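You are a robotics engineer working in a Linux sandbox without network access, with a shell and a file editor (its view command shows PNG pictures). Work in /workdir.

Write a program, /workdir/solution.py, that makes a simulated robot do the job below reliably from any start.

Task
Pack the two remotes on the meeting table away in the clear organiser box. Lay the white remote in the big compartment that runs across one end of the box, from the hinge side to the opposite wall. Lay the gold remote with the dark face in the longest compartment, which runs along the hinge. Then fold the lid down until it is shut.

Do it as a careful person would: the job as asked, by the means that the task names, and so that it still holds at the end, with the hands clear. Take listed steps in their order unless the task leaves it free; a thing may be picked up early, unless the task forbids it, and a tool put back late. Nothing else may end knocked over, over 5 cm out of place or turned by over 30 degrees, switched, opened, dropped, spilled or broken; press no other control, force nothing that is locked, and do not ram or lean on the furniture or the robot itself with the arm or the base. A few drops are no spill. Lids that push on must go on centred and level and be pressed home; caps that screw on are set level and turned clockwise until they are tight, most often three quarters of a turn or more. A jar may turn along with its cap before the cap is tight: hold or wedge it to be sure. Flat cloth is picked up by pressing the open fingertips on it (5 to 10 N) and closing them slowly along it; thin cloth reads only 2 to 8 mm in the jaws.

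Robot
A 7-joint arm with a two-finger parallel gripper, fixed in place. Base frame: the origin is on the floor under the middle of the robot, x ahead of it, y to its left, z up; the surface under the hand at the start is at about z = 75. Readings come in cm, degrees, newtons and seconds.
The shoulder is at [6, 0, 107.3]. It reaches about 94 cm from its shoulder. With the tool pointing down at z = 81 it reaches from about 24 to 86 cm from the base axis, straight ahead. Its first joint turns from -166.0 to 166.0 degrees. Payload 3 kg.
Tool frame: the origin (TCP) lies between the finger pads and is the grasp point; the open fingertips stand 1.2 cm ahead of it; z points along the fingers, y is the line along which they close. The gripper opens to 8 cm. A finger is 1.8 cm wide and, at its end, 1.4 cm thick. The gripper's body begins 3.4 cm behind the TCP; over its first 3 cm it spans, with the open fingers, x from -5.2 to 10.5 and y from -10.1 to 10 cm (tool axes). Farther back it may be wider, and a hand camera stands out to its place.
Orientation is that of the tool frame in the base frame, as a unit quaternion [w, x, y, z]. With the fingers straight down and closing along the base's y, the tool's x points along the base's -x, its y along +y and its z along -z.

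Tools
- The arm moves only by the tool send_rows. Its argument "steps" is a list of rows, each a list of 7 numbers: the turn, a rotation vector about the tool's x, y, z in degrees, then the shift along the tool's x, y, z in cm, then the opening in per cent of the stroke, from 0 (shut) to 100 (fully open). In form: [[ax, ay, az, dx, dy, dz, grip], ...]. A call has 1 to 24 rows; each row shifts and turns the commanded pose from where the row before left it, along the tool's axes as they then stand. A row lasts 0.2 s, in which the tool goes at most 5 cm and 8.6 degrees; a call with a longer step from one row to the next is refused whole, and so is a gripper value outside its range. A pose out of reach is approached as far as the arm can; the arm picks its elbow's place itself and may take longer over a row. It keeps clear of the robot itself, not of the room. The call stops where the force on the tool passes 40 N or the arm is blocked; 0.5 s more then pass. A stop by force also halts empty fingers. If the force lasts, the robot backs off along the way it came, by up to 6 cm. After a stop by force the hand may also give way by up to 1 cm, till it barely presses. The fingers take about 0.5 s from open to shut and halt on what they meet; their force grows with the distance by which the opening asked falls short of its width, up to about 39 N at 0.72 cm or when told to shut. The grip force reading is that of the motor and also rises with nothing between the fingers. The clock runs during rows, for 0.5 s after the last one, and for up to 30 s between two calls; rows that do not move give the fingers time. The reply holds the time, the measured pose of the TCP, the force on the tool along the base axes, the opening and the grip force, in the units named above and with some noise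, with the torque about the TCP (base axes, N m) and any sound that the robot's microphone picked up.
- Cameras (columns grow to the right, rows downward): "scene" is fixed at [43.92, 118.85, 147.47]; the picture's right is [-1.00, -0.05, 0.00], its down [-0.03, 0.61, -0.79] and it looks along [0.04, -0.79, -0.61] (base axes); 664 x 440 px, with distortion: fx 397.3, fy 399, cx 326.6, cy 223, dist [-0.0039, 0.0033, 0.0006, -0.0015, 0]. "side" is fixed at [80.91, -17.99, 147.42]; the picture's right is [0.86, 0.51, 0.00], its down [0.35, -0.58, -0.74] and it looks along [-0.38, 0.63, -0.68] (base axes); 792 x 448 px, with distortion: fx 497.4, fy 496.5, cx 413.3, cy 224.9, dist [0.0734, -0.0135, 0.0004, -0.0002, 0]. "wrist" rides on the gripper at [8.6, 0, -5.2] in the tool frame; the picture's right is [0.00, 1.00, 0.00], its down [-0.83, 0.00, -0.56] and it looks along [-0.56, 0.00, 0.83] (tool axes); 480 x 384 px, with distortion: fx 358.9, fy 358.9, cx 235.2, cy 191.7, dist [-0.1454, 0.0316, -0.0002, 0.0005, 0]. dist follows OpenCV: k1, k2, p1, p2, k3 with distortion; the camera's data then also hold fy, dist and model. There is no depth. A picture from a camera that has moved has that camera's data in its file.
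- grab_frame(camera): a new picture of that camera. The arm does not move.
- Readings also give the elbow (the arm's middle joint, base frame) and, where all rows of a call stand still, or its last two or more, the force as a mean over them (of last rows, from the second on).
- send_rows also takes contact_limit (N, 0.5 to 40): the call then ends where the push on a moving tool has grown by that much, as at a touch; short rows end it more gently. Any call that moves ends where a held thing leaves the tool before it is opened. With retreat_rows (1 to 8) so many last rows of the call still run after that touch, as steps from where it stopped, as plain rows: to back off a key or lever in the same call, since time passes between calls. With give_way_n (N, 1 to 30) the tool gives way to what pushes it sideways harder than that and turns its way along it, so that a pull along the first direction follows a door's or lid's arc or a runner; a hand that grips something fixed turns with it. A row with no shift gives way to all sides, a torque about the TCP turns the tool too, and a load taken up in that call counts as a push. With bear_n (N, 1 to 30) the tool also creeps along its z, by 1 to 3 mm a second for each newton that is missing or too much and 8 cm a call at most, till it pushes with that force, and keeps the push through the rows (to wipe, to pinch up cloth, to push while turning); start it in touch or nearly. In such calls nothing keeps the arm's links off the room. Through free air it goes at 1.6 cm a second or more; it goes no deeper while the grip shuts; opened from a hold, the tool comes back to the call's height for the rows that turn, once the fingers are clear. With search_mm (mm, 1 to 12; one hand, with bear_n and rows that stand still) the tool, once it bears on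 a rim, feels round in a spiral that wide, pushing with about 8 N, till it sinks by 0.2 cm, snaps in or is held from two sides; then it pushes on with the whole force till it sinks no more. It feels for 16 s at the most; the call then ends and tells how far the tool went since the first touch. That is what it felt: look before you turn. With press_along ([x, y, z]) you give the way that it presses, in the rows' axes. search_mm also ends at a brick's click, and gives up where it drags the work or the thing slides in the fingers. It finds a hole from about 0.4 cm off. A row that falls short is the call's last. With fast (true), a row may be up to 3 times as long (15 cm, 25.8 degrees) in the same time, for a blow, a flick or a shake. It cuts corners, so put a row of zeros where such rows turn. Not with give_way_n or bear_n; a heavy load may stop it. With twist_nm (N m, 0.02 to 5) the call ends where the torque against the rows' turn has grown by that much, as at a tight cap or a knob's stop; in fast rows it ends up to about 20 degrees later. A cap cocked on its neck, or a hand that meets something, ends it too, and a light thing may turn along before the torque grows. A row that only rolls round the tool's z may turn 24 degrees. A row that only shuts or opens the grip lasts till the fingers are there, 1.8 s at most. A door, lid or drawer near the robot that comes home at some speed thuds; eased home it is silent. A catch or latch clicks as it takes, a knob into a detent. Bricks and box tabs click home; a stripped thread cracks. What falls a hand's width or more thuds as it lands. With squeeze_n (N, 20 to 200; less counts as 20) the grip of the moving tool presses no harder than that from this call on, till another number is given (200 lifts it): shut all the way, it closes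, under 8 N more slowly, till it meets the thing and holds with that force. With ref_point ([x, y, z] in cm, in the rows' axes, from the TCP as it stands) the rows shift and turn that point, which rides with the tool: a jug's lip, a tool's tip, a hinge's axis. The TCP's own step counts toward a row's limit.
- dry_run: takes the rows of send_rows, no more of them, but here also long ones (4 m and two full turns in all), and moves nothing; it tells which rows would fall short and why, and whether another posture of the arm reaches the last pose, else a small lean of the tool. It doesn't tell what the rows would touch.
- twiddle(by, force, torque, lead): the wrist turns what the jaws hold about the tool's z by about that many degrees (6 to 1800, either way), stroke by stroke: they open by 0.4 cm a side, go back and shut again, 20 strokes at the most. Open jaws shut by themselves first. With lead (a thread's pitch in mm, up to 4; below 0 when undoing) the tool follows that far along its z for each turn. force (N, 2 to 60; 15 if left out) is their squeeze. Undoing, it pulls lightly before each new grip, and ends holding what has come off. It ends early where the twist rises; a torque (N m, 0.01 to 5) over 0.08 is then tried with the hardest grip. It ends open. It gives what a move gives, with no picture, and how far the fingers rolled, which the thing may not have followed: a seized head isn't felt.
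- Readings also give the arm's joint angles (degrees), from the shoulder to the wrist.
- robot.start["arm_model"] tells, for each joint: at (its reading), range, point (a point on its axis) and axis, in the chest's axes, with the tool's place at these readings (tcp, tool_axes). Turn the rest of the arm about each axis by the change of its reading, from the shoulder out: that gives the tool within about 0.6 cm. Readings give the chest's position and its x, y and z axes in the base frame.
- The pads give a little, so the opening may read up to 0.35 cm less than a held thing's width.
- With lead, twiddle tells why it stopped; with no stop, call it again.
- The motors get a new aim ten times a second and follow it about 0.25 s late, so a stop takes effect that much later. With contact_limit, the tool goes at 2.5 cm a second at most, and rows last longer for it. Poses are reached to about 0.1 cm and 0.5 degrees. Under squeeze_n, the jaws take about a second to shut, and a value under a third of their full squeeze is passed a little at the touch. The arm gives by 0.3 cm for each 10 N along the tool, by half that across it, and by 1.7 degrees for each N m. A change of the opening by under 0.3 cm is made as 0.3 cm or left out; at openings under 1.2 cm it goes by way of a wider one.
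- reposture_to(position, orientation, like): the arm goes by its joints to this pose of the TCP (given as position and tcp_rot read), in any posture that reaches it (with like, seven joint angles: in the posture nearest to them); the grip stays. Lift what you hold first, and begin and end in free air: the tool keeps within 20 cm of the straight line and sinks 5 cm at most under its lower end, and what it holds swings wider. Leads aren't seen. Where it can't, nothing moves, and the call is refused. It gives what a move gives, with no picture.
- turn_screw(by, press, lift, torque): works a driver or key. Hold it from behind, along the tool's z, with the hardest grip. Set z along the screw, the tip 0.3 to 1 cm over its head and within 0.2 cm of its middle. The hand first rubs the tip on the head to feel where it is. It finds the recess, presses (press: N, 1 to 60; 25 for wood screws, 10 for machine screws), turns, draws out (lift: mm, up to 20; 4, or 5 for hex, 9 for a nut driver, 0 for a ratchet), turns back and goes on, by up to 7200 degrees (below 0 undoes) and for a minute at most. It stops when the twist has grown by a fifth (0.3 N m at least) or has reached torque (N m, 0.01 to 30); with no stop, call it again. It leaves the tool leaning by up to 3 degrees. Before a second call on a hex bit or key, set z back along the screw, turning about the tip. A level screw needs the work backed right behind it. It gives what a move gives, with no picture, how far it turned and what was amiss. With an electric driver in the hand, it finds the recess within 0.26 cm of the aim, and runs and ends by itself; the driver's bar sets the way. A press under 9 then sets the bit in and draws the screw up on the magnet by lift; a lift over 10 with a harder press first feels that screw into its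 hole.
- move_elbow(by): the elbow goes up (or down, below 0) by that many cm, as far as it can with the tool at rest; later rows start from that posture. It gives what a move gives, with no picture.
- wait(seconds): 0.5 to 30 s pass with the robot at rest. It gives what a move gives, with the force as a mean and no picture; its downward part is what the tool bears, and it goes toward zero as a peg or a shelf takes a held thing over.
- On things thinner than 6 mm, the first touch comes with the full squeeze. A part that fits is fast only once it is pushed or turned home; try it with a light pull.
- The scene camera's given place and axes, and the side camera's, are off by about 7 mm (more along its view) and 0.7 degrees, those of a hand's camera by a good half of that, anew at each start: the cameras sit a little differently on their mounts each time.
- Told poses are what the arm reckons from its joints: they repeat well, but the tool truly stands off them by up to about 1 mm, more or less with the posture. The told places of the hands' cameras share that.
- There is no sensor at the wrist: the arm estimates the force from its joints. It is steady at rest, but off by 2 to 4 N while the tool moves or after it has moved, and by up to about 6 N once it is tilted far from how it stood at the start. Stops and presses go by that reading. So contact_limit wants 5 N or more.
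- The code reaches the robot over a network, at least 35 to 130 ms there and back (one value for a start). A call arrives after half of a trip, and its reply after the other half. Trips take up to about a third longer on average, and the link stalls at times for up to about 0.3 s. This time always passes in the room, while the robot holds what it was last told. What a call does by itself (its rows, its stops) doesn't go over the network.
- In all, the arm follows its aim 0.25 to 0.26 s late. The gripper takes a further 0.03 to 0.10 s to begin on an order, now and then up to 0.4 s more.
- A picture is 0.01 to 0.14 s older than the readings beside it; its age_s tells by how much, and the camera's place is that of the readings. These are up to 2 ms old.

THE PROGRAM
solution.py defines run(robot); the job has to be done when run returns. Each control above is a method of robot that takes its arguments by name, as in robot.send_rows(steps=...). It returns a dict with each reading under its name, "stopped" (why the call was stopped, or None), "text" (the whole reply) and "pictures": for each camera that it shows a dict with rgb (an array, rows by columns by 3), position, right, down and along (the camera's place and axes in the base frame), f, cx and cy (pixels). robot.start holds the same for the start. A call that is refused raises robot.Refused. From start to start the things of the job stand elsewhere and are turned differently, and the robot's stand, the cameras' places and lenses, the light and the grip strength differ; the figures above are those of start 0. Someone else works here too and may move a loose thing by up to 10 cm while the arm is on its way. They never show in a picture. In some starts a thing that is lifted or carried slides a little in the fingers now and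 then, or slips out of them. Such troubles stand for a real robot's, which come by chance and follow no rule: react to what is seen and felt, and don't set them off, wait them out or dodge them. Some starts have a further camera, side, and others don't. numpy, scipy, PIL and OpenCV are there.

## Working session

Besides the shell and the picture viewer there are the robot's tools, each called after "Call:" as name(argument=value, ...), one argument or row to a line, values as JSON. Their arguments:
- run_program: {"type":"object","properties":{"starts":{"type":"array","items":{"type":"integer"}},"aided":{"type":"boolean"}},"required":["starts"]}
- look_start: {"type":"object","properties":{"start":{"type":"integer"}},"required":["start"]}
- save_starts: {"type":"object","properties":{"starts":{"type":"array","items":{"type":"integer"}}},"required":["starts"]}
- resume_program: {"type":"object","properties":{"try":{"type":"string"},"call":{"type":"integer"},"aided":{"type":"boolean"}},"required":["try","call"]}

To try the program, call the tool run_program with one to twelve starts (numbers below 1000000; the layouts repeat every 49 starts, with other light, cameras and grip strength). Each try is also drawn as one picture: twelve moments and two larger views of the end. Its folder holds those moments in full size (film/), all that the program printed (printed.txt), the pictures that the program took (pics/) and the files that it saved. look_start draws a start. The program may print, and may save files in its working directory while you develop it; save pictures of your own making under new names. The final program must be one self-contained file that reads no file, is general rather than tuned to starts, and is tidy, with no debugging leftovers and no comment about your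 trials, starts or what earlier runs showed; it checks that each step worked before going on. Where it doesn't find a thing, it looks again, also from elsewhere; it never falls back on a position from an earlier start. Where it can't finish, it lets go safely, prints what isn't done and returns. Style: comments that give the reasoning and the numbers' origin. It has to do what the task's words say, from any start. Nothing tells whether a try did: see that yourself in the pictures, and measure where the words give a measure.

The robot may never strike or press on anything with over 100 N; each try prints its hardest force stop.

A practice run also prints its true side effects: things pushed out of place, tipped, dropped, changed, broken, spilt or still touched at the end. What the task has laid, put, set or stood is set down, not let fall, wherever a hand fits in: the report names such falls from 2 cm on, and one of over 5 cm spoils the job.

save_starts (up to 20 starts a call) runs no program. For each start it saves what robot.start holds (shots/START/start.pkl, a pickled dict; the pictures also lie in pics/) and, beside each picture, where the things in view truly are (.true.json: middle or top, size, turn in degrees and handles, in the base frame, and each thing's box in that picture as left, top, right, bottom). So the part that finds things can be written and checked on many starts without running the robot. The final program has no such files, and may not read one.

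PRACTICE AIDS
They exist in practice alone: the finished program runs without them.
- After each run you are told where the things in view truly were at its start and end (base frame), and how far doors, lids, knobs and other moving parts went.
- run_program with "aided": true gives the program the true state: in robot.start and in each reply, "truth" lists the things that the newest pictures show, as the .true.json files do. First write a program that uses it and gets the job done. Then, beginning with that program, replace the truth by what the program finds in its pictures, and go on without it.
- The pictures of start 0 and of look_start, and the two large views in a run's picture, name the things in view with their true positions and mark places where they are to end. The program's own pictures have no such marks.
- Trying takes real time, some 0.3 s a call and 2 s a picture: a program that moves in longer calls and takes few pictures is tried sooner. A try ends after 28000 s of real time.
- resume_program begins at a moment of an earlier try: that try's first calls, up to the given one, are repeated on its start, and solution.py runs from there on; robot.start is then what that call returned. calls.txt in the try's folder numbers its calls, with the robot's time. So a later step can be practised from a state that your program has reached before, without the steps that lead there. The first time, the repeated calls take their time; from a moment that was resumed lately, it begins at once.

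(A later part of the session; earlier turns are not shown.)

```bash
cd /workdir/dev; cat src/70_job*
```

```text
# ---------------------------------------------------------------- the job

class Job:
    def __init__(self, robot):
        self.arm = Arm(robot)
        self.fixed = [name for name in robot.start["pictures"] if name != "wrist"]
        self.fix = np.zeros(6)  # the hand camera's true seat on its mount
        self.offsets = {}  # how far each fixed camera sees things from where they are
        self.views = []  # the pictures since the last move of a thing
        self.room = None
        self.load = None  # the remote in the fingers and its pose in the tool's frame
        self.taken_at = None  # the tool's pose when it gripped the load
        self.gripped = None  # a picture of the load at that time, and its pose then
        self.exit = []  # the way out of the tight place that the hand is in
        self.packed = []
        self.shut = False
        self.swings = self.flips = 0

    # ------------------------------------------------------------ moving and looking

    def route(self, start, end, opening, load=None):
        return plan_route(self.room, start, end, opening, *(load or ()))

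    def clear_way(self, end):
        way = self.route(self.arm.tool, end, self.arm.opening, self.load)
        return way if way and self.arm.can(way) else None

    def go(self, end):
        """Take the hand, and what it holds, to a pose by a clear way."""
        way = self.clear_way(end)
        if way is None:
            raise Mishap("there is no clear way for the hand")
        self.arm.move(way, 3.0 if self.load else 4.0)

    def overhead(self, end):
        """A move above everything on the table, for when the box's place is not known."""
        start = self.arm.tool
        self.arm.move([within_reach(start.moved(UP * max(HIGH - start.p[2], 0))), end], 4.0)

    @staticmethod
    def above(tool, height=LIFT):
        return within_reach(tool.moved(height * UP))

    def over(self, tool):
        """Above a pose in the box, on a line parallel to the lid, which leans over it."""
        return tool.moved(self.room.box.R @ [-0.5, 0, LIFT])

    def back_off(self):
        way, self.exit = self.exit, []
        self.arm.move(way, 1.5)

    def reposture(self, end, like):
        """Rise into free air, and go by the joints to a pose there."""
        tool = self.arm.tool
        way = self.route(tool, self.above(tool, max(ALOFT - tool.p[2], 0)), self.arm.opening)
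        self.arm.move(way or [], 4.0, exact=False)
        if self.arm.tool.p[2] < HIGH + 3:
            raise Mishap("the hand cannot get up into free air")
        self.arm.reposture(end, like)

    def untwist(self):
        """Undo the elbow's drift to one side, which costs reach and is not allowed for in plans."""
        if self.arm.twisted:
            place = (SHOULDER + 45 * unit((self.arm.tool.p - SHOULDER) * [1, 1, 0])) * [1, 1, 0] + ALOFT * UP
            self.reposture(aimed(place, -UP, 45), plain_posture(aimed(place, -UP, 45)))

    def look(self):
        self.views.append(self.arm.shot("wrist").correct(self.fix))
        return self.views[-1]

    def fixed_shots(self):
        shots = [self.arm.shot(name) for name in self.fixed]
        for name, shot in zip(self.fixed, shots):
            shot.eye = shot.eye.moved(-self.offsets.get(name, np.zeros(3)))
        self.views += shots
        return shots

    @staticmethod
    def view(target, roll, back=8):
        """A pose above the lid's height whose camera has the target well in view."""
        tool = aimed(np.array([*target[:2], HIGH]), -UP, roll)
        return within_reach(tool.moved(back * tool.R[:, 0]))

    def box_view(self, box, swing=0):
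        """The camera stays before the lid, which would hide the box."""
        toward = wrap(bearing(SHOULDER - box.p) - box.yaw - 180)
        return self.view(box([-1, 0, 0]), np.clip(toward + swing, -88, 88) - toward, 12)

    # ------------------------------------------------------------ the box

    def survey(self):
        """Find the box roughly, then exactly from three sides, which calibrates the hand camera."""
        self.arm.open(8)
        seen = {name: spot_box(self.arm.shot(name)) for name in self.fixed}
        guesses = [pose for _, pose in sorted(sum(seen.values(), []), key=lambda guess: -guess[0])]
        sweep = [level(0, 0, 0, yaw) @ level(62, 0, 0, 0) for yaw in (0, 30, -30, 60, -60, 90, -90)]
        for guess in guesses[:3] + sweep:
            if not 35 < np.linalg.norm((guess.p - SHOULDER)[:2]) < 90:
                continue
            self.overhead(self.box_view(guess))
            shots = [self.look()]
            box, _, met = fit_box(shots, spot_box(shots[0], guess)[0][1], self.fix, calibrate=True)
            if met < 0.45:
                continue
            for swing in (-80, 80):
                self.overhead(self.box_view(box, swing))
                shots.append(self.look())
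            box, fix, met = fit_box(shots, box, self.fix, calibrate=True)
            if met > 0.5:
                self.room = self.room or Room(box, STANDING)
                self.room.box, self.fix = box, fix
                for name, guesses in seen.items():
                    close = [pose.p - box.p for _, pose in guesses if np.all(np.less(pose.apart(box), (6, 6)))]
                    self.offsets[name] = close[0] if close else np.zeros(3)
                return
        raise GiveUp("the box was not found")

    def refit_box(self, shot):
        """Follow the light box, which any touch may have shifted."""
        for guess in (lambda: self.room.box, lambda: spot_box(shot, self.room.box)[0][1]):
            box, _, met = fit_box([shot], guess(), self.fix)
            log('   met', met, box.p, box.yaw)
            if met > 0.4:
                self.room.box = box
                return True
        return False

    def inspect(self):
        """See where the box stands now, whether its lid is down, and what lies in its place."""
        self.views = []
        self.untwist()
        self.go(self.box_view(self.room.box))
        self.arm.open(8)
        shot = self.look()
        if not self.refit_box(shot):
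            self.survey()
            self.overhead(self.box_view(self.room.box))
            shot = self.look()
        # The label rises 0.3 for each degree that the lid stays open.
        label = self.room.box @ LABEL_SHUT
        likeness, seen = max((fit_remote([shot], LABEL, label.moved(rise * UP), [0, 2]) for rise in range(4)),
                             key=lambda fit: fit[0])
        log('   label', likeness, label.local(seen.p))
        self.room.lid = 0.0 if likeness > 0.55 else STANDING
        self.shut = likeness > 0.55 and seen.p[2] - label.p[2] < 0.5
        if self.room.lid == STANDING:
            self.packed = [remote for remote in (WHITE, GOLD) if self.in_place(remote, shot)]

    def in_place(self, remote, shot):
        """Whether a remote shows lying on the floor of its compartment."""
        middle, half, _ = BAYS[remote.name]
        xs, ys = self.room.box(middle)[:2, None] + np.arange(-20, 20, 0.2)
        likeness, pose = spot_remote(shot, remote, sheet(xs, ys, FLOOR + THICK), 3)[0]
        log('   in place', remote.name, likeness, self.room.box.local(pose.p))
        if likeness > 0.62:
            self.room.remotes[remote.name] = pose
        return likeness > 0.62 and self.inside(remote, pose)

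    def inside(self, remote, pose):
        middle, half, _ = BAYS[remote.name]
        corners = self.room.box.local(pose(remote_points(remote)))
        return outside(corners - middle, half, 0).max() < 0.6 and corners[:, 2].max() < RIM - 0.5

    # ------------------------------------------------------------ finding a remote

    def sightings(self, remote, shots):
        """Where the fixed cameras suggest that a remote lies, the likeliest first."""
        xs, ys = self.room.box.p[:2, None] + np.arange(-65, 65, 0.25)
        found = [fit for shot in shots for fit in spot_remote(shot, remote, sheet(xs, ys, FACE), 4)
                 if 15 < np.linalg.norm((fit[1].p - SHOULDER)[:2]) < 105]
        poses = [pose for _, pose in sorted(found, key=lambda fit: -fit[0])]
        return [pose for i, pose in enumerate(poses) if all(pose.apart(other)[0] > 6 for other in poses[:i])]

    def looks_at(self, place):
        """Pictures of a place, from one side after the other."""
        for roll in (0, 75, -75, 150):
            way = self.clear_way(self.view(place, roll))
            if way:
                self.arm.move(way, 4.0)
                yield self.look()

    def examine(self, remote, near):
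        """If the remote lies near there, the side of it that shows and its pose.

        One view will do for a remote that lies flat and face up; a fallen one takes two.
        """
        xs, ys = near[:2, None] + np.arange(-26, 26, 0.2)
        shots = []
        for shot in itertools.islice(self.looks_at(near), 2):
            shots.append(shot)
            if len(shots) == 1:
                likeness, pose = spot_remote(shot, remote, sheet(xs, ys, FACE), 3)[0]
                log('   examine', remote.name, likeness, self.room.box.local(pose.p))
                if likeness > 0.75 and self.on_table(remote, pose):
                    return remote, pose
        fits = [(*fit_remote(shots, side, guess, FREE, (0.5, 0.3, 0.15)), side)
                for side in (remote, BACKS[remote.name]) for shot in shots
                for z in (FACE, FACE + 3, RIM + THICK + 0.5)
                for _, guess in spot_remote(shot, side, sheet(xs, ys, z), 1)]
        likeness, pose, side = max(fits, key=lambda fit: fit[0], default=(0, None, None))
        log('   examine free', remote.name, likeness, pose and (self.room.box.local(pose.p), pose.R[2]), 'BACK' * (side is not remote))
        if likeness < 0.6:  # other things reach about 0.5
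            return None
        if self.on_table(remote, pose):
            pose = fit_remote(shots, side, level(*pose.p[:2], FACE, pose.yaw), FLAT)[1]
        return side, pose

    def on_table(self, remote, pose):
        body = self.room.box.local(pose(remote_points(remote)))
        return body[:, 2].max() < FACE + 1.5 and outside(body - BOX_MIDDLE, BOX_HALF, 2).min() > -0.7

    def find(self, remote):
        """Look where the remote was last, where the fixed cameras suggest, then all round the box."""
        shots = self.fixed_shots()
        guesses = {other.name: self.sightings(other, shots) for other in (WHITE, GOLD) if other not in self.packed}
        places = [pose.p for pose in guesses[remote.name][:3]]
        if remote.name in self.room.remotes:
            places.insert(0, self.room.remotes[remote.name].p)
        self.room.remotes.update({name: poses[0] for name, poses in guesses.items() if poses})
        places += list(self.room.box(grid([-20, 0, 20], [10, 35, -15], [0])))
        for i, place in enumerate(places):
            if all(np.linalg.norm((place - other)[:2]) > 6 for other in places[:i]):
                found = self.examine(remote, place)
                if found:
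                    self.room.remotes[remote.name] = found[1]
                    return found
        raise GiveUp(f"the {remote.name} remote was not found")

    # ------------------------------------------------------------ handling a remote

    def hover(self, remote, pose, tool, opening):
        """A stop on a clear way down to a pose at a remote, if possible with most of it in view."""
        backed = tool.moved(-9 * tool.R[:, 2])
        for stop in (backed.moved((pose.p - tool.p) * 0.6), backed, tool.moved(9 * UP)):
            way = fill([within_reach(stop), self.above(tool, 3), tool], 0.5, 4)
            gaps = self.room.clearance(stack(way), opening, remote)
            if gaps.min() > max(gaps[-1] - 0.1, 0.2) or gaps.min() > ROOMY:
                return within_reach(stop)
        return within_reach(stop) if gaps.min() > 0.2 else None

    def way_to(self, remote, pose, tool, opening):
        """The way from here down to a pose at a remote, if it is clear and in reach."""
        stop = self.hover(remote, pose, tool, opening)
        way = stop and self.route(self.arm.tool, stop, opening)
        return way + [tool] if way and self.arm.can(way + [tool]) else None

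    def approach(self, remote, pose, tool, opening):
        """Stop above a remote for a last look, in case it has been moved; correct tool by it."""
        self.arm.open(max(opening, remote.width))
        self.go(self.hover(remote, pose, tool, opening))
        likeness, seen = fit_remote([self.look()], remote, pose, FLAT)
        shift, twist = seen.apart(pose)
        log('   close look', likeness, shift, twist)
        if likeness < 0.42 or shift > 0.9 or twist > 3:
            raise Mishap(f"the {remote.name} remote is no longer where it was")
        tool = seen @ pose.inverse() @ tool
        self.exit = [self.above(tool)]
        return seen, tool

    def take(self, remote, pose, grip):
        arm = self.arm
        pose, tool = self.approach(remote, pose, grip.tool, grip.opening)
        arm.move([self.above(tool, 3)], 2.0)
        if arm.feel(tool) > 0.35:
            raise Mishap("the fingers met something on their way down")
        arm.open(0)
        if abs(arm.opening - remote.width + 0.1) > 0.35:
            arm.open(grip.opening)
            raise Mishap(f"the fingers did not close squarely on the {remote.name} remote")
        shot = self.look()
        self.taken_at = arm.tool_at(shot)
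        held = settled(self.taken_at.inverse() @ pose)
        self.load, self.gripped = (remote, held), (shot, self.taken_at @ held)
        log('   grip', grip.along, grip.bite, grip.opening, held.p, 'blind' if grip.blind else '')
        self.back_off()

    def slid(self):
        """Compare the load with its picture at the grip; True if it has slid in the fingers."""
        remote, held = self.load
        shot = self.look()
        tool = self.arm.tool_at(shot)
        for droop in (0, 10, -10, 22, -22):  # about the line between the pads
            guess = tool @ Pose(np.zeros(3), turn([0, droop, 0])) @ held
            likeness, pose = fit_remote([shot], remote, guess, GRIPPED, (0.3, 0.1, 0.04), self.gripped)
            seen = tool.inverse() @ pose
            log('   in hand', likeness, held.local(seen.p), turn_between(held.R, seen.R))
            if likeness > 0.65:
                break
        else:
            raise Mishap(f"the {remote.name} remote has slid out of sight")
        if np.all(np.less(seen.apart(held), (0.15, 1.5))):  # the fit's own scatter stays under half of this
            return False
        self.load = remote, seen
        return True

    def let_go(self, opening):
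        remote, held = self.load
        self.room.remotes[remote.name] = self.arm.tool @ held
        self.arm.open(opening, rows=3)
        self.load = None
        self.back_off()

    def set_down(self, tool, *then):
        """Lower the load on to the table, and go on from there through the poses then."""
        arm = self.arm
        self.go(self.above(tool, 4))
        self.exit = [self.above(tool)]
        arm.feel(tool)
        if then:
            early = max(arm.tool.p[2] - tool.p[2], 0)
            arm.move([pose.moved(early * UP) for pose in then], 0.8)
            self.exit = [self.above(arm.tool)]
        self.let_go(self.load[0].width + 1.2)

    def laying_from(self, start, before, remote, held):
        """A laying that the arm can reach from start, after the poses before."""
        for height, laying in plan_layings(self.room, remote, held):
            carry = self.route(start, self.over(laying), remote.width, (remote, held))
            if carry and self.arm.can(before + carry + [laying]):
                log('   laying height', height)
                return laying
        return None

    def pack(self, remote, pose, grips):
        """Take a remote straight into its compartment; False if no grip allows that."""
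        least = 0.5 if remote.name == "white" else 1
        for grip in [grip for grip in grips if abs(grip.along) >= least and not grip.blind][:12]:
            way, held = self.way_to(remote, pose, grip.tool, grip.opening), settled(grip.tool.inverse() @ pose)
            laying = way and self.laying_from(self.above(grip.tool), way, remote, held)
            if laying:
                break
        else:
            return False
        self.take(remote, pose, grip)
        arrived = False
        for _ in range(6):
            if self.slid():
                laying = self.laying_from(self.arm.tool, [], *self.load)
                if laying is None:
                    raise Mishap(f"the {remote.name} remote slid too far in the fingers")
            elif arrived:
                break
            self.go(self.over(laying))
            arrived = True
        self.exit = [self.over(laying)]
        if self.arm.feel(laying) > 0.8 or fall(self.arm.tool @ self.load[1]) > 4.5:
            raise Mishap("the hand met something above the compartment")
        self.let_go(remote.width + RELEASE)
        return True

    def stage(self, remote, pose, grips, flip=False):
        """Carry a remote to where it can be gripped well; False if it cannot be taken."""
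        wood = Wood(self.views, self.room.box)
        for grip in grips[:12]:
            way, held = self.way_to(remote, pose, grip.tool, grip.opening), settled(grip.tool.inverse() @ pose)
            ending = plan_flip(remote, held) if flip else [held.inverse()]
            for tools in itertools.islice(plan_staging(self.room, remote, ending, wood), 16 if way else 0):
                carry = self.route(self.above(grip.tool), self.above(tools[0], 4), remote.width, (remote, held))
                if (carry and (not flip or self.arm.margin(way + carry + tools) > 8)
                        and self.arm.can(way + carry + tools[::3])):
                    log('   stage', flip, grip.lean, grip.along, self.room.box.local(tools[-1].p), tools[0].R[:, 2], self.arm.margin(way + carry + tools))
                    self.take(remote, pose, grip)
                    self.set_down(*tools)
                    return True
        return False

    def flip(self, back, pose, grips):
        """Turn a remote face up.  The more the hand leans back to take it, the less it must lean
        after.  It is taken by its battery cover's end, as trailing might slide the cover open."""
        self.flips += 1
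        grips = [grip for grip in grips if grip.along == -1 and grip.lean >= 20 and not grip.blind]
        return self.stage(back, pose, sorted(grips, key=lambda grip: -grip.lean), flip=True)

    def slide(self, remote, pose):
        """Drag a remote by the fingertips to where it can be gripped well; False if there is no way."""
        arm = self.arm
        plans = plan_slide(self.room, remote, pose, Wood(self.views, self.room.box))
        for press, shift in itertools.islice(plans, 16):
            way = self.way_to(remote, pose, press, 0)
            if way and arm.can(way + [press.moved(shift)]):
                break
        else:
            return False
        log('   slide', pose.local(press.p), press.R[2], self.room.box.R.T @ shift)
        pose, press = self.approach(remote, pose, press, 0)
        arm.open(0)
        arm.move([self.above(press, 1.5)], 2.0)
        if not 0.45 < arm.feel(press.moved(-1.3 * UP), 0.3) < 1.9:
            raise Mishap(f"the fingertips did not come down on the {remote.name} remote")
        arm.drag(shift)
        self.room.remotes[remote.name], self.exit = pose.moved(shift), [self.above(arm.tool)]
        self.back_off()
        return True

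    def advance(self, remote):
        """Take the next step that brings a remote nearer to its compartment; False if it lies there."""
        if remote in self.packed:
            return False
        side, pose = self.find(remote)
        if self.inside(remote, pose):
            self.packed.append(remote)
            return False
        room, flat = self.room, self.on_table(remote, pose)
        grips = plan_grips(room, side, pose)
        deep = [grip for grip in grips if grip.bite > 1.1]
        if side is not remote and self.flips < 4 and (self.flip(side, pose, deep) or self.stage(side, pose, grips)):
            return True
        if room.lid != STANDING and flat and plan_grips(room.with_lid(STANDING), side, pose, sure=True):
            self.swing_lid(down=False)
        elif not ((self.pack if room.lid == STANDING else self.stage)(side, pose, deep)
                  or (flat and side is remote and self.slide(remote, pose))  # a press on its back would work its keys
                  or self.stage(side, pose, grips)):
            if room.lid != STANDING or not flat:
                raise GiveUp(f"the hand cannot get at the {remote.name} remote")
            self.inspect()
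            self.swing_lid(down=True)  # the standing lid bars the arm's way
        return True

    # ------------------------------------------------------------ the lid

    def choose_swing(self, down):
        """Of the clear ways to swing the lid, the one that leans most and still leaves the joints
        10 degrees to spare: a pose aloft, the posture there, the way to the lid and the swing."""
        options = []
        for hold in HOLDS:
            swing = plan_swing(self.room.box, hold, down)
            top = self.above(swing[0], ALOFT - swing[0].p[2])
            if overreach(stack(swing)).max() < -1 and self.room.remote_gap(stack(swing)(HOUSING)).min() > 0.6:
                way = self.route(top, swing[0], FORK_GAP)
                if way:
                    margin, posture = self.arm.joints.best_start([top] + way + swing[1:])
                    options.append(((min(margin, 10), hold.lean, margin, hold), top, posture, way, swing))
        if not options:
            raise GiveUp("the lid is out of reach")
        log('   hold', *max(options, key=lambda option: option[0])[0][::-1], max(options, key=lambda option: option[0])[2])
        return max(options, key=lambda option: option[0])[1:]

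    def swing_lid(self, down):
        """Carry the lid on one finger between standing and shut."""
        arm, room = self.arm, self.room
        self.swings += 1
        if self.swings > 6:
            raise GiveUp("the lid does not follow the hand")
        top, posture, way, swing = self.choose_swing(down)
        self.reposture(top, posture)
        if not arm.can(way + swing[1::2] + swing[-1:]):
            raise Mishap("the arm cannot follow the lid")
        arm.open(FORK_GAP)
        arm.move(way)
        if down:
            arm.move(swing[1:3], 1.5)
            arm.move(swing[3:-5], 0.8)
            arm.move(swing[-5:], 0.3)
        else:
            arm.move(swing[1:6], 0.3)
            arm.move(swing[6:-3], 0.8)
            arm.move(swing[-3:-1], 0.25)
            arm.move(swing[-1:], 1.0)
        room.lid = 0.0 if down else STANDING

    # ------------------------------------------------------------ the whole

    def recover(self):
        """After a mishap: lift the hand clear, and put back what it still holds."""
        if self.load:
            self.arm.open(0)
            if self.arm.opening < 1:
                remote, held = self.load
                self.room.remotes[remote.name], self.load = self.arm.tool @ held, None
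        self.back_off()
        if self.load:
            self.set_down(self.taken_at)

    def abandon(self):
        """Leave the hand empty and clear: put its load back, or failing that straight down."""
        try:
            self.recover()
        except (Mishap, self.arm.robot.Refused):
            if self.load:
                self.exit = [self.arm.tool]
                self.arm.feel(self.arm.tool.moved((TABLE - self.arm.tool.p[2]) * UP))
                self.let_go(self.load[0].width + RELEASE)

    def undone(self):
        return [f"the {remote.name} remote is not in its compartment"
                for remote in (WHITE, GOLD) if remote not in self.packed] + ["the lid is not shut"] * (not self.shut)

    def run(self):
        self.survey()
        mishaps = 0
        for _ in range(24):
            try:
                self.recover()
                self.inspect()
                if self.advance(WHITE) or self.advance(GOLD):
                    continue
                if self.shut:
                    return
                self.swing_lid(down=True)
            except (Mishap, self.arm.robot.Refused) as mishap:
                print("Mishap:", mishap)
                mishaps += 1
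                if mishaps > 8:
                    break
        raise GiveUp("too many steps went wrong")


def run(robot):
    job = Job(robot)
    try:
        job.run()
    except (GiveUp, Mishap, robot.Refused) as why:
        print("Giving up:", why)
        with contextlib.suppress(Mishap, robot.Refused):
            job.abandon()
        print("Not done:", "; ".join(job.undone()))
```

```bash
cd /workdir/dev; cat t31.py; echo -------; cat t32.py; echo ------; cat build.sh tail.py ed.py lg.sh; cat sm.py
```

```text
from t29 import *
def lid_shows(shot, box, angle):
    lid = lid_frame(box, angle)
    rs=np.arange(-17, -2.5, 0.5)
    out=[]
    for side in (-1,1):
        inner, outer = (shot.sample(cv2.GaussianBlur(shot.blueness,(0,0),1), lid(grid(rs, [side * v], [0.5]))[None])[0] for v in (16.4, 18.3))
        out.append(inner-outer)
    out=np.array(out)
    return np.nanmedian(out,axis=1),np.isfinite(out).mean(axis=1), (out>0.06).mean()
import collections,warnings; warnings.simplefilter('ignore')
R=collections.defaultdict(list)
for f in sorted(glob.glob('../runs/0*/p*_wrist.pkl')):
    if f[8:11] not in ('026','027','034','035'): continue
    d=pickle.load(open(f,'rb'))
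    if 'who' not in d or 'inspect' not in d['who'] or 'survey' in d['who'] or 'organiser lid' not in d['truth']: continue
    s=Shot(d).correct(fixof(f.split('/')[2])); b=boxtruth(d['truth']); box=fit_box([s],level(b[0],b[1],0,b[2]),fixof(f.split('/')[2]))[0]
    a=d['truth']['organiser lid']['now']; m,k,sh=lid_shows(s,box,191.7); m2,k2,sh2=lid_shows(s,box,86)
    R[round(a/20)*20].append((f[8:],*m,*k,sh,sh2))
for a,L in R.items():
    X=np.array([l[1:] for l in L],float); print(a,len(L)); print(np.nanpercentile(X,[0,5,50,95,100],axis=0).round(2))
-------
from data import *
import collections
g=load(); globals().update(g)
np.set_printoptions(precision=0,suppress=True,linewidth=200)
J=Joints(start(0)); J.range[5,0]=0
B=collections.Counter(tuple(map(int,np.round(boxtruth(truth(s))))) for s in range(49))
FALLEN=191.7
def plan_lift(box, side, skew):
    angles = np.r_[FALLEN + 3, np.linspace(FALLEN, 85.7, 19)]
    way=[]
    for angle in angles:
        lean = np.interp(angle, [130, 175], [70, 52])
        R = box.R @ tilted(side * (90 + skew), lean, 0) @ tilted(180,0,0) @ DOWN
        edge = lid_frame(box, angle)([-np.interp(angle, [90, 115], [11, 4.7]), side * 17.2, 1.45])
        way.append(Pose(edge - R @ [0.9, -1.4*side, 0], R))
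    out = box.R @ [0, side, 0]
    return [way[0].moved(2.5 * out + 9*UP), way[0].moved(2.5 * out)] + way + [way[-1].moved(box.R @ [1.5,0,0]), way[-1].moved(box.R @ [1.5,0,0]+4*out)], np.r_[FALLEN,FALLEN,FALLEN,angles[1:],86,86]
for b,n in sorted(B.items()):
    box=level(b[0],b[1],0,b[2]); room=Room(box,191.7); out=[]
    for side,skew in itertools.product((-1,1),(-10,0,10,20,30)):
        way,A=plan_lift(box,side,skew)
        T=stack(way)
        if overreach(T).max()>0: continue
        gap=min(room.box_gap(T(HOUSING)).min(),room.box_gap(arm_points(T)).min()-5.7)
        lg=min(room.with_lid(a).lid_gap(t(HOUSING)).min() for a,t in zip(A,way))
        fg=[room.with_lid(a).lid_gap(t(finger_points(0))).min() for a,t in zip(A,way)]
        top=within_reach(way[0].moved(UP*(ALOFT-way[0].p[2])))
        m,q=J.best_start([top]+way)
        out.append(f'{side},{skew}: g{gap:.1f} l{lg:.1f} m{m:.0f}')
        if b==(58,26,0) and skew==0: print(side,way[2].R.round(2).tolist(), T(HOUSING)[...,2].min().round(2),T(finger_points(0))[...,2].min().round(2),np.round(fg,1).tolist())
    print(b,n,' | '.join(out))
------
#!/bin/bash
cd /workdir/dev; python3 - "$@" <<'P'
import glob,sys
s='\n\n'.join(open(f).read().rstrip('\n')+'\n' for f in sorted(glob.glob('src/*.py')))
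if sys.argv[1:]!=['final']: s+=open('tail.py').read()+''.join(open(f).read() for f in sys.argv[1:])
compile(s,'s','exec'); open('../solution.py','w').write(s); print(s.count('\n'),'lines')
P


# ---- development wrapper
import pickle, time, traceback, builtins
_run = run
np.set_printoptions(precision=2, suppress=True, linewidth=220)
_log = open('log.txt', 'w')
def log(*a): builtins.print(*a, file=_log, flush=True)
def print(*a): log('>>', *a); builtins.print(*a)
NAMES = ('white office remote', 'gold remote')
class Spy:
    def __init__(s, robot):
        s.r = robot; s.start = robot.start; s.Refused = robot.Refused; s.n = 0; s.last = robot.start; s.T = {}; s.note(robot.start); s.prev = ''
    def note(s, o):
        tr = o.get('truth')
        if tr:
            for t in (tr['things'] if isinstance(tr, dict) and 'things' in tr else tr): s.T[t['name']] = t
    def box(s):
        T = s.T; L = np.array(T["organiser's left compartment"]['top']); K = np.array(T["organiser's long back compartment"]['top'])
        a = T["organiser's left compartment"]['yaw'] + 90; u = np.array([np.cos(np.radians(a)), np.sin(np.radians(a))]); v = np.array([-u[1], u[0]])
        c = (L[:2] - .25 * u - 11.7 * v + K[:2] - 4.75 * u + 5.2 * v + np.array(T['organiser lid']['pivot'][:2]) - 10.35 * u) / 3
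        return level(c[0], c[1], 0, a)
    def __getattr__(s, name):
        def call(**kw):
            try: o = getattr(s.r, name)(**kw)
            except s.Refused as e:
                log('REFUSED', name, e); raise
            s.n += 1; s.note(o)
            who = '<'.join(f.name for f in traceback.extract_stack()[-2:1:-1] if f.name not in ('send', 'run', '<module>', '_run', 'g', 'shot', 'move'))[:50]
            if name == 'grab_frame':
                d = dict(o['pictures'][kw['camera']]); d['reading'] = {k: v for k, v in s.last.items() if k not in ('pictures', 'truth')}; d['truth'] = dict(s.T); d['who'] = who
                pickle.dump(d, open(f"p{s.n:03d}_{kw['camera']}.pkl", 'wb'))
                log(f"#{s.n} pic {kw['camera']} {who}")
            elif name == 'dry_run':
                if 'every row' not in o['text']: log(f"#{s.n} dry {o['text'][:260]}")
            else:
                s.last = o
                log(f"#{s.n} t{o.get('t')} {name if name != 'send_rows' else ''} {who} n{len(kw.get('steps', []))} p{o['position']} F{o['ft_force']} w{o['grip_width']} q{np.round(o['joint angles']).astype(int).tolist()} {(o['stopped'] or '')[:70]}", o.get('heard') or '', list(o.get('pictures') or []) if s.n < 6 else '')
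                if s.T:
                    try:
                        B = s.box(); L = s.T.get('organiser lid', {})
                        line = f"     lid {L.get('now')} box {B.p[:2].round(1)} {B.yaw:.0f}" + ''.join(f" | {B.local(s.T[k]['centre']).round(1)} {wrap(s.T[k].get('yaw') + 90 - B.yaw):.0f} {s.T[k].get('tilt')}" for k in NAMES if k in s.T)
                    except KeyError as e: line = f'     no {e}'
                    if line != s.prev: log(line)
                    s.prev = line
            return o
        return call
def _wrap(name):
    f = getattr(Job, name)
    def g(self, *a, **k):
        t = time.time(); r = f(self, *a, **k)
        log(f'== {name} box {self.room.box.p[:2]} {self.room.box.yaw:.2f} fix {self.fix} {time.time() - t:.1f}s', r if name == 'refit_box' else '')
        return r
    setattr(Job, name, g)
for _n in ('survey', 'refit_box'): _wrap(_n)
def run(robot):
    _run(Spy(robot))
def sub(f,a,b):
    p='/workdir/dev/src/'+f; s=open(p).read(); assert s.count(a)==1,(f,s.count(a),a); open(p,'w').write(s.replace(a,b))
def between(f,a,b,new):
    p='/workdir/dev/src/'+f; s=open(p).read(); i=s.index(a); j=s.index(b,i) if b else len(s); open(p,'w').write(s[:i]+new+s[j:])
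#!/bin/bash
# compact log
grep -v -e ' pic ' -e '== refit' -e 'open<inspect' $1/log.txt | sed -E -e 's/<run//' -e 's/<advance//' -e 's/ F\[[^]]*\]//' -e 's/ +/ /g' -e 's/([0-9]\.[0-9]{2})[0-9]+/\1/g' | cut -c1-150
import sys,re,glob
for d in sorted(glob.glob('/workdir/runs/'+sys.argv[1]+'_start*')):
    L=open(d+'/log.txt').read().split('\n'); T=[l for l in L if l.startswith('     lid')]
    ev=[]; last=''
    for l in L:
        m=re.match(r'#(\d+) t([\d.]+) (.*)',l)
        if m:
            last=m.group(1)
            if 'thud' in l: ev.append(f'thud@{last}:'+m.group(3).split()[0][:14])
            if 'as much as' in l: ev.append(f'touch@{last}:'+m.group(3).split()[0][5:14])
            if ' reposture_to' in l and 'untwist' in l: ev.append('untw')
        elif l.startswith('>>'): ev.append(f'[{last}:{l[3:75]}]')
        elif l.startswith('REFUSED'): ev.append(l[:90])
        elif l.startswith('   grip'): ev.append('grip')
        elif l.startswith('   slide'): ev.append('slide')
        elif l.startswith('   stage'): ev.append('flip' if 'True' in l else 'stage')
        elif l.startswith('   hold'): ev.append('hold'+','.join(re.findall(r'=([-\d.]+)',l))+' m%.0f'%float(l.split(')')[1].split()[0]))
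        elif l.startswith('   laying'): ev.append('h%.1f'%float(l.split()[-1]))
        elif l.startswith('   examine free'): ev.append('free')
    sq=lambda s:re.sub(' +',' ',s)
    print(d.split('/')[-1], ' '.join(ev))
    if T: print('   ', sq(T[0].split('|')[0]), '->', sq(T[-1]))
```

```bash
cd /workdir/dev; ./lg.sh ../runs/035_start37 | tail -60; sed -n 170,200p ../runs/035_start37/calls.txt | cut -c1-200
```

```text
#224 t470.2 reposture<untwist<inspect n8 p[48.51, 29.95, 115.04] w5.2 q[61, -22, -18, 140, -74, 43, 6] 
#225 t472.8 reposture_to reposture<reposture<untwist<inspect n0 p[42.8, 25.92, 114.99] w5.2 q[35, -20, 0, 128, 0, 72, -45] 
#227 t475.1 go<inspect n8 p[48.36, 20.4, 107.02] w5.2 q[24, -13, 1, 133, 1, 60, 0] 
 met 0.77 [60.16 25.65 0. ] -3.25
 label 0.17 [ 0.57 -0. 2.5 ]
 in place white 0.91 [ 0.08 11.56 77. ]
 in place gold 0.78 [ 4.45 -2.32 77. ]
 hold Hold(lean=54, v=3.6, side=-1) 34.26 54 10 [ 25.39 19.49 0.29 83.01 -5.27 68.8 -59.55]
#230 t480.9 reposture<swing_lid n3 p[48.27, 20.41, 115.06] w8.01 q[24, -16, 2, 124, 1, 72, 0] 
#231 t483.2 reposture_to reposture<reposture<swing_lid n0 p[69.24, 28.72, 115.01] w8.01 q[24, 20, 2, 83, -6, 69, -59] 
#233 t484.4 open<swing_lid n1 p[69.24, 28.71, 115.01] w5.2 q[24, 20, 2, 83, -6, 69, -59] 
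#234 t485.6 swing_lid n3 p[69.26, 28.78, 106.34] w5.2 q[23, 21, 2, 93, -6, 57, -58] 
#235 t487.5 swing_lid n6 p[71.59, 28.63, 100.19] w5.2 q[25, 28, -1, 93, -7, 50, -58] 
#236 t492.5 swing_lid n22 p[57.06, 29.52, 95.97] w5.2 q[54, 10, -22, 130, -104, 25, 41] 
#237 t496.9 swing_lid n19 p[51.71, 29.68, 84.49] w5.2 q[58, 22, -20, 134, -118, 32, 66] 
#238 t502.0 swing_lid n22 p[48.83, 29.91, 82.93] w5.2 q[59, 22, -18, 137, -118, 36, 70] 
#239 t503.0 swing_lid n2 p[48.45, 29.86, 83.35] w5.2 q[59, 20, -18, 138, -117, 35, 69] 
#240 t505.3 reposture<untwist<inspect n8 p[48.29, 29.96, 115.03] w5.2 q[62, -22, -18, 140, -74, 44, 6] 
#241 t507.9 reposture_to reposture<reposture<untwist<inspect n0 p[42.82, 25.9, 114.96] w5.2 q[35, -20, 1, 128, 0, 72, -45] 
#243 t510.3 go<inspect n8 p[48.31, 20.45, 106.99] w5.2 q[24, -13, 2, 133, 0, 60, 0] 
 met 0.76 [60.19 25.66 0. ] -3.20
 label 0.16 [ 0.57 -0. 2.4 ]
 in place white 0.91 [ 0.1 11.55 77. ]
 in place gold 0.78 [ 4.46 -2.32 77. ]
 hold Hold(lean=54, v=3.6, side=-1) 34.29 54 10 [ 25.39 19.56 0.29 82.91 -5.26 68.82 -59.6 ]
#246 t516.3 reposture<swing_lid n3 p[48.38, 20.42, 114.99] w8.01 q[24, -16, 2, 124, 1, 72, 0] 
#247 t518.5 reposture_to reposture<reposture<swing_lid n0 p[69.23, 28.8, 115.03] w8.01 q[23, 20, 3, 83, -6, 69, -60] 
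#249 t519.7 open<swing_lid n1 p[69.24, 28.77, 115.0] w5.2 q[24, 20, 3, 83, -6, 69, -59] 
#250 t520.9 swing_lid n3 p[69.29, 28.77, 106.35] w5.2 q[23, 22, 3, 93, -7, 57, -58] 
#251 t522.8 swing_lid n6 p[71.59, 28.63, 100.14] w5.2 q[24, 28, 0, 92, -7, 50, -58] 
#252 t527.8 swing_lid n22 p[57.12, 29.4, 95.94] w5.2 q[53, 10, -22, 130, -105, 25, 41] 
#253 t532.3 swing_lid n19 p[51.76, 29.78, 84.48] w5.2 q[58, 22, -19, 134, -118, 32, 66] 
#254 t537.3 swing_lid n22 p[49.06, 29.88, 82.74] w5.2 q[58, 22, -17, 136, -118, 35, 70] 
#255 t538.5 swing_lid n3 p[48.4, 29.87, 83.33] w5.2 q[59, 20, -17, 138, -118, 36, 69] 
#256 t540.9 reposture<untwist<inspect n8 p[48.38, 30.03, 115.0] w5.2 q[62, -22, -18, 140, -75, 44, 6] 
#257 t543.5 reposture_to reposture<reposture<untwist<inspect n0 p[42.77, 25.96, 115.01] w5.2 q[35, -20, 0, 128, 0, 72, -45] 
#259 t545.9 go<inspect n8 p[48.34, 20.44, 106.97] w5.2 q[24, -13, 1, 133, 0, 60, 0] 
 met 0.76 [60.21 25.65 0. ] -3.22
 label 0.18 [ 0.62 -0. 2.41]
 in place white 0.91 [ 0.09 11.56 77. ]
 in place gold 0.78 [ 4.46 -2.31 77. ]
 hold Hold(lean=54, v=3.6, side=-1) 34.31 54 10 [ 25.38 19.58 0.29 82.89 -5.26 68.83 -59.59]
#262 t552.0 reposture<swing_lid n3 p[48.36, 20.41, 115.09] w8.01 q[24, -16, 2, 124, 0, 72, 0] 
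#263 t554.2 reposture_to reposture<reposture<swing_lid n0 p[69.27, 28.76, 114.96] w8.01 q[24, 20, 2, 83, -6, 69, -59] 
#265 t555.4 open<swing_lid n1 p[69.29, 28.77, 114.99] w5.2 q[24, 20, 2, 83, -6, 69, -59] 
#266 t556.6 swing_lid n3 p[69.28, 28.74, 106.44] w5.2 q[23, 21, 2, 93, -7, 57, -58] 
#267 t558.5 swing_lid n6 p[71.61, 28.59, 100.02] w5.2 q[25, 28, -1, 92, -6, 50, -58] 
#268 t563.5 swing_lid n22 p[57.14, 29.54, 95.97] w5.2 q[54, 10, -22, 130, -103, 25, 40] 
#269 t568.0 swing_lid n19 p[51.73, 29.65, 84.5] w5.2 q[58, 21, -20, 134, -119, 32, 67] 
#270 t573.0 swing_lid n22 p[49.04, 29.88, 82.7] w5.2 q[59, 22, -17, 136, -118, 36, 70] 
#271 t574.2 swing_lid n3 p[48.41, 30.0, 83.4] w5.2 q[59, 20, -17, 138, -116, 36, 68] 
#272 t576.5 reposture<untwist<inspect n8 p[48.41, 29.84, 115.02] w5.2 q[61, -22, -18, 140, -74, 44, 6] 
#273 t579.1 reposture_to reposture<reposture<untwist<inspect n0 p[42.78, 25.98, 115.05] w5.2 q[35, -20, 0, 128, 0, 72, -45] 
#275 t581.5 go<inspect n8 p[48.35, 20.46, 106.94] w5.2 q[24, -13, 2, 133, 1, 60, 0] 
 met 0.78 [60.19 25.64 0. ] -3.24
 label 0.16 [0.61 0. 2.47]
 in place white 0.91 [ 0.09 11.55 77. ]
 in place gold 0.77 [ 4.45 -2.32 77. ]
>> Giving up: the lid does not follow the hand
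>> Not done: the lid is not shut
170 352.3 s dry_run
171 353.9 s send_rows
172 354.1 s grab_frame
173 357.4 s send_rows
174 358.9 s send_rows
175 360.5 s send_rows
176 363.2 s send_rows
177 367.3 s reposture_to
178 367.4 s dry_run
179 369.7 s send_rows
180 370.8 s send_rows
181 370.9 s grab_frame
182 375.4 s send_rows
183 377.6 s reposture_to
184 377.7 s dry_run
185 378.8 s send_rows
186 380.1 s send_rows
187 381.9 s send_rows
188 387.0 s send_rows
189 391.4 s send_rows
190 396.4 s send_rows
191 397.5 s send_rows
192 399.8 s send_rows
193 402.4 s reposture_to
194 402.5 s dry_run
195 404.7 s send_rows
196 405.8 s send_rows
197 405.9 s grab_frame
198 410.5 s send_rows
199 412.8 s reposture_to
200 412.9 s dry_run
```

```bash
cd /workdir/dev; ls ../runs/035_start37/*.pkl | tr '\n' ' '; ./lg.sh ../runs/035_start37 | sed -n 1,75p
```

```text
../runs/035_start37/p002_scene.pkl ../runs/035_start37/p003_side.pkl ../runs/035_start37/p005_wrist.pkl ../runs/035_start37/p007_wrist.pkl ../runs/035_start37/p010_wrist.pkl ../runs/035_start37/p014_wrist.pkl ../runs/035_start37/p015_scene.pkl ../runs/035_start37/p016_side.pkl ../runs/035_start37/p019_wrist.pkl ../runs/035_start37/p025_wrist.pkl ../runs/035_start37/p029_wrist.pkl ../runs/035_start37/p031_wrist.pkl ../runs/035_start37/p038_wrist.pkl ../runs/035_start37/p039_scene.pkl ../runs/035_start37/p040_side.pkl ../runs/035_start37/p043_wrist.pkl ../runs/035_start37/p046_wrist.pkl ../runs/035_start37/p052_wrist.pkl ../runs/035_start37/p056_wrist.pkl ../runs/035_start37/p058_wrist.pkl ../runs/035_start37/p066_wrist.pkl ../runs/035_start37/p067_scene.pkl ../runs/035_start37/p068_side.pkl ../runs/035_start37/p071_wrist.pkl ../runs/035_start37/p074_wrist.pkl ../runs/035_start37/p080_wrist.pkl ../runs/035_start37/p084_wrist.pkl ../runs/035_start37/p086_wrist.pkl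 ../runs/035_start37/p089_wrist.pkl ../runs/035_start37/p097_wrist.pkl ../runs/035_start37/p098_scene.pkl ../runs/035_start37/p099_side.pkl ../runs/035_start37/p102_wrist.pkl ../runs/035_start37/p108_wrist.pkl ../runs/035_start37/p112_wrist.pkl ../runs/035_start37/p114_wrist.pkl ../runs/035_start37/p121_wrist.pkl ../runs/035_start37/p122_scene.pkl ../runs/035_start37/p123_side.pkl ../runs/035_start37/p126_wrist.pkl ../runs/035_start37/p129_wrist.pkl ../runs/035_start37/p135_wrist.pkl ../runs/035_start37/p139_wrist.pkl ../runs/035_start37/p141_wrist.pkl ../runs/035_start37/p148_wrist.pkl ../runs/035_start37/p149_scene.pkl ../runs/035_start37/p150_side.pkl ../runs/035_start37/p153_wrist.pkl ../runs/035_start37/p159_wrist.pkl ../runs/035_start37/p163_wrist.pkl ../runs/035_start37/p165_wrist.pkl ../runs/035_start37/p168_wrist.pkl ../runs/035_start37/p172_wrist.pkl ../runs/035_start37/p181_wrist.pkl ../runs/035_start37/p197_wrist.pkl ../runs/035_start37/p213_wrist.pkl ../runs/035_start37/p229_wrist.pkl ../runs/035_start37/p245_wrist.pkl ../runs/035_start37/p261_wrist.pkl ../runs/035_start37/p277_wrist.pkl #1 t0.8 open<survey n1 p[26.15, 46.76, 122.51] w8.01 q[66, -9, 1, 106, 0, 83, 67] []
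 lid 86.0 box [58.4 26. ] 0 | [-19.3 14.5 75.9] 158 0 | [-21.5 -5.5 75.9] -108 0
#4 t10.0 overhead<survey n13 p[47.53, 22.25, 106.98] w8.01 q[54, -14, -24, 133, -7, 60, 5] []
#6 t14.7 overhead<survey n17 p[50.59, 35.62, 107.06] w8.01 q[53, 4, -15, 113, 1, 63, 92] 
#8 t20.0 overhead<survey n22 p[55.71, 19.31, 106.86] w8.01 q[42, -2, -20, 122, -1, 61, -32] 
#9 t22.0 overhead<survey n7 p[57.36, 13.86, 107.09] w8.01 q[39, -3, -23, 122, -1, 61, -73] 
== survey box [58.5 25.82] 0.07 fix [-0.02 -0.06 -0.23 -0.01 0.22 0.19] 48.6s 
#12 t25.7 go<inspect n13 p[46.89, 20.57, 106.91] w8.01 q[44, -16, -16, 136, -5, 59, 5] 
 met 0.92 [58.51 25.81 0. ] 0.09
 label 0.18 [0.46 0. 2.27]
 in place white 0.90 [-19.23 14.33 77. ]
 in place gold 0.41 [ -1.49 -15.35 77. ]
#18 t45.0 looks_at<examine<find n5 p[34.09, 34.02, 107.06] w8.01 q[55, -18, -4, 138, -2, 60, 2] 
 examine white 0.93 [-19.29 14.59 76.8 ]
 laying height 1.56
#22 t51.6 open<approach<take<pack n1 p[34.13, 33.99, 107.08] w6.9 q[54, -18, -4, 138, -2, 60, 2] 
#24 t56.0 go<approach<take<pack n18 p[36.85, 41.41, 85.58] w6.9 q[59, 16, -6, 134, 3, 30, -106] 
 close look 0.91 0.22 0.07
#26 t57.7 take<pack n4 p[33.3, 42.91, 79.45] w6.9 q[60, 24, -2, 135, 4, 21, -103] 
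#27 t59.8 feel<take<pack n7 p[33.34, 42.87, 76.42] w6.9 q[62, 29, -4, 133, 5, 18, -104] 
#28 t61.3 open<take<pack n1 p[33.33, 42.87, 76.42] w4.9 q[62, 29, -4, 133, 5, 18, -104] 
 lid 86.0 box [58.4 26. ] 0 | [-19.2 14.5 75.9] 158 0 | [-21.5 -5.5 75.9] -108 0
 grip 1.0 1.6 6.9 [ 6.18 -0. -0.37] 
#30 t63.1 back_off<take<pack n5 p[33.29, 42.92, 82.89] w4.9 q[62, 19, -4, 136, 3, 26, -102] 
 lid 86.0 box [58.4 26. ] 0 | [-19.3 14.5 82.4] 157 0 | [-21.5 -5.5 75.9] -108 0
 in hand 0.99 [ 0. -0. -0.] [ 0. -0.02 -0. ]
#33 t68.0 go<pack n22 p[55.12, 38.69, 85.25] w0.0 q[71, 33, -32, 115, 22, 31, -7] stopped in row 19: the held thing left the tool; the commanded pose 
 lid 191.7 box [60.1 25.9] -3 | [-14.1 9.2 79.2] 23 25 | [-22.9 -6.6 75.9] -105 0
>> Mishap: stopped in row 19: the held thing left the tool; the commanded pose is now the measured one
#34 t68.8 open<recover n1 p[55.12, 38.68, 85.24] w0.0 q[71, 33, -32, 115, 22, 31, -7] 
 lid 191.7 box [60.1 25.9] -3 | [-14.5 9.4 79.1] 23 25 | [-22.9 -6.6 75.9] -105 0
#36 t72.3 go<inspect n8 p[46.82, 20.51, 107.0] w0.0 q[74, -22, -44, 135, -17, 62, 13] 
 lid 191.7 box [60.1 25.9] -3 | [-15.3 9.7 78.9] 24 23 | [-22.9 -6.6 75.9] -105 0
 lid 191.7 box [60.1 25.9] -3 | [-15.6 9.9 78.8] 24 23 | [-22.9 -6.6 75.9] -105 0
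 met 0.89 [60.2 25.7 0. ] -3.27
 label 0.21 [ 1.22 -0. 0.43]
 in place white 0.52 [-13.65 12.73 77. ]
 in place gold 0.42 [ 2.83 -15.28 77. ]
#42 t92.1 looks_at<examine<find n3 p[43.66, 30.31, 107.07] w7.99 q[83, -15, -42, 131, -11, 61, 8] 
 examine white 0.54 [-15.45 10.78 76.8 ]
#45 t97.4 looks_at<examine<find n14 p[53.17, 27.98, 106.89] w7.99 q[84, 1, -53, 118, 1, 61, -84] 
 examine free white 0.87 (array([-15.84, 9.85, 79.87]), array([ 0.34, -0.15, 0.93])) 
 laying height 1.56
#49 t128.0 open<approach<take<pack n1 p[53.16, 27.99, 106.89] w6.89 q[84, 1, -53, 118, 1, 61, -84] 
#51 t132.4 go<approach<take<pack n18 p[39.51, 35.46, 87.22] w6.89 q[96, 13, -49, 147, -34, 12, -122] 
 close look 0.87 0.29 0.33
#53 t134.2 take<pack n4 p[39.59, 34.28, 80.28] w6.89 q[89, 26, -42, 146, -31, -1, -120] 
#54 t136.3 feel<take<pack n7 p[39.51, 34.34, 77.28] w6.89 q[86, 32, -39, 145, -30, -4, -118] 
#55 t138.0 open<take<pack n1 p[39.51, 34.3, 77.25] w4.9 q[86, 32, -39, 145, -30, -4, -118] 
 lid 191.7 box [60.2 25.9] -3 | [-15.6 9.9 78.8] 23 23 | [-23. -6.6 75.9] -105 0
 grip -1.0 1.6 6.9 [ 6.27 0. -0.43] 
#57 t139.8 back_off<take<pack n5 p[39.61, 34.2, 83.74] w4.9 q[93, 19, -46, 148, -30, 5, -123] 
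 lid 191.7 box [60.2 25.9] -3 | [-15.5 9.8 85.3] 23 22 | [-23. -6.6 75.9] -105 0
 in hand 0.99 [ 0. -0. 0.] [ 0. -0.05 -0. ]
#60 t142.3 go<pack n7 p[54.46, 37.67, 85.98] w0.0 q[46, 32, -11, 105, 16, 54, -151] stopped in row 7: the held thing left the tool; the commanded pose
 lid 191.7 box [60.2 25.9] -3 | [-3.2 10.9 79. ] 3 23 | [-23. -6.6 75.9] -105 0
>> Mishap: stopped in row 7: the held thing left the tool; the commanded pose is now the measured one
#61 t143.2 open<recover n1 p[54.45, 37.7, 85.96] w0.0 q[46, 32, -11, 105, 16, 53, -151] 
#63 t148.6 go<inspect n22 p[49.06, 22.64, 104.87] w0.0 q[55, -9, -27, 131, -4, 58, -14] 
#64 t149.8 go<inspect n3 p[48.43, 20.49, 106.92] w0.0 q[52, -14, -25, 133, -7, 60, 6] 
 met 0.83 [60.18 25.69 0. ] -3.26
 label 0.04 [ 0.38 -0. 3.26]
 in place white 0.43 [-6.23 1.08 77. ]
 in place gold 0.42 [ -1.52 -15.26 77. ]
#70 t169.3 looks_at<examine<find n4 p[54.21, 32.91, 106.96] w7.97 q[55, 7, -21, 111, 3, 63, -2] 
 examine white 0.42 [-6.55 7.65 76.8 ]
#73 t174.6 looks_at<examine<find n14 p[63.34, 29.77, 107.03] w7.97 q[44, 18, -19, 96, 6, 68, -86] 
 examine free white 0.92 (array([-2.69, 10.96, 80.02]), array([-0.39, 0.02, 0.92])) 
 laying height 1.37
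#77 t201.3 open<approach<take<pack n1 p[63.32, 29.76, 107.02] w6.89 q[44, 18, -19, 96, 6, 68, -86] 
#79 t205.1 go<approach<take<pack n14 p[57.81, 36.62, 89.67] w6.89 q[37, 32, -4, 98, 12, 61, -155] 
 close look 0.84 0.11 0.32
#81 t206.8 take<pack n4 p[52.21, 36.75, 85.33] w6.89 q[39, 29, -3, 110, 12, 52, -153] 
#82 t208.8 feel<take<pack n7 p[52.12, 36.79, 82.19] w6.89 q[40, 33, -3, 110, 14, 49, -154] 
#83 t210.3 open<take<pack n1 p[52.11, 36.79, 82.2] w4.9 q[40, 33, -3, 110, 14, 49, -154] 
```

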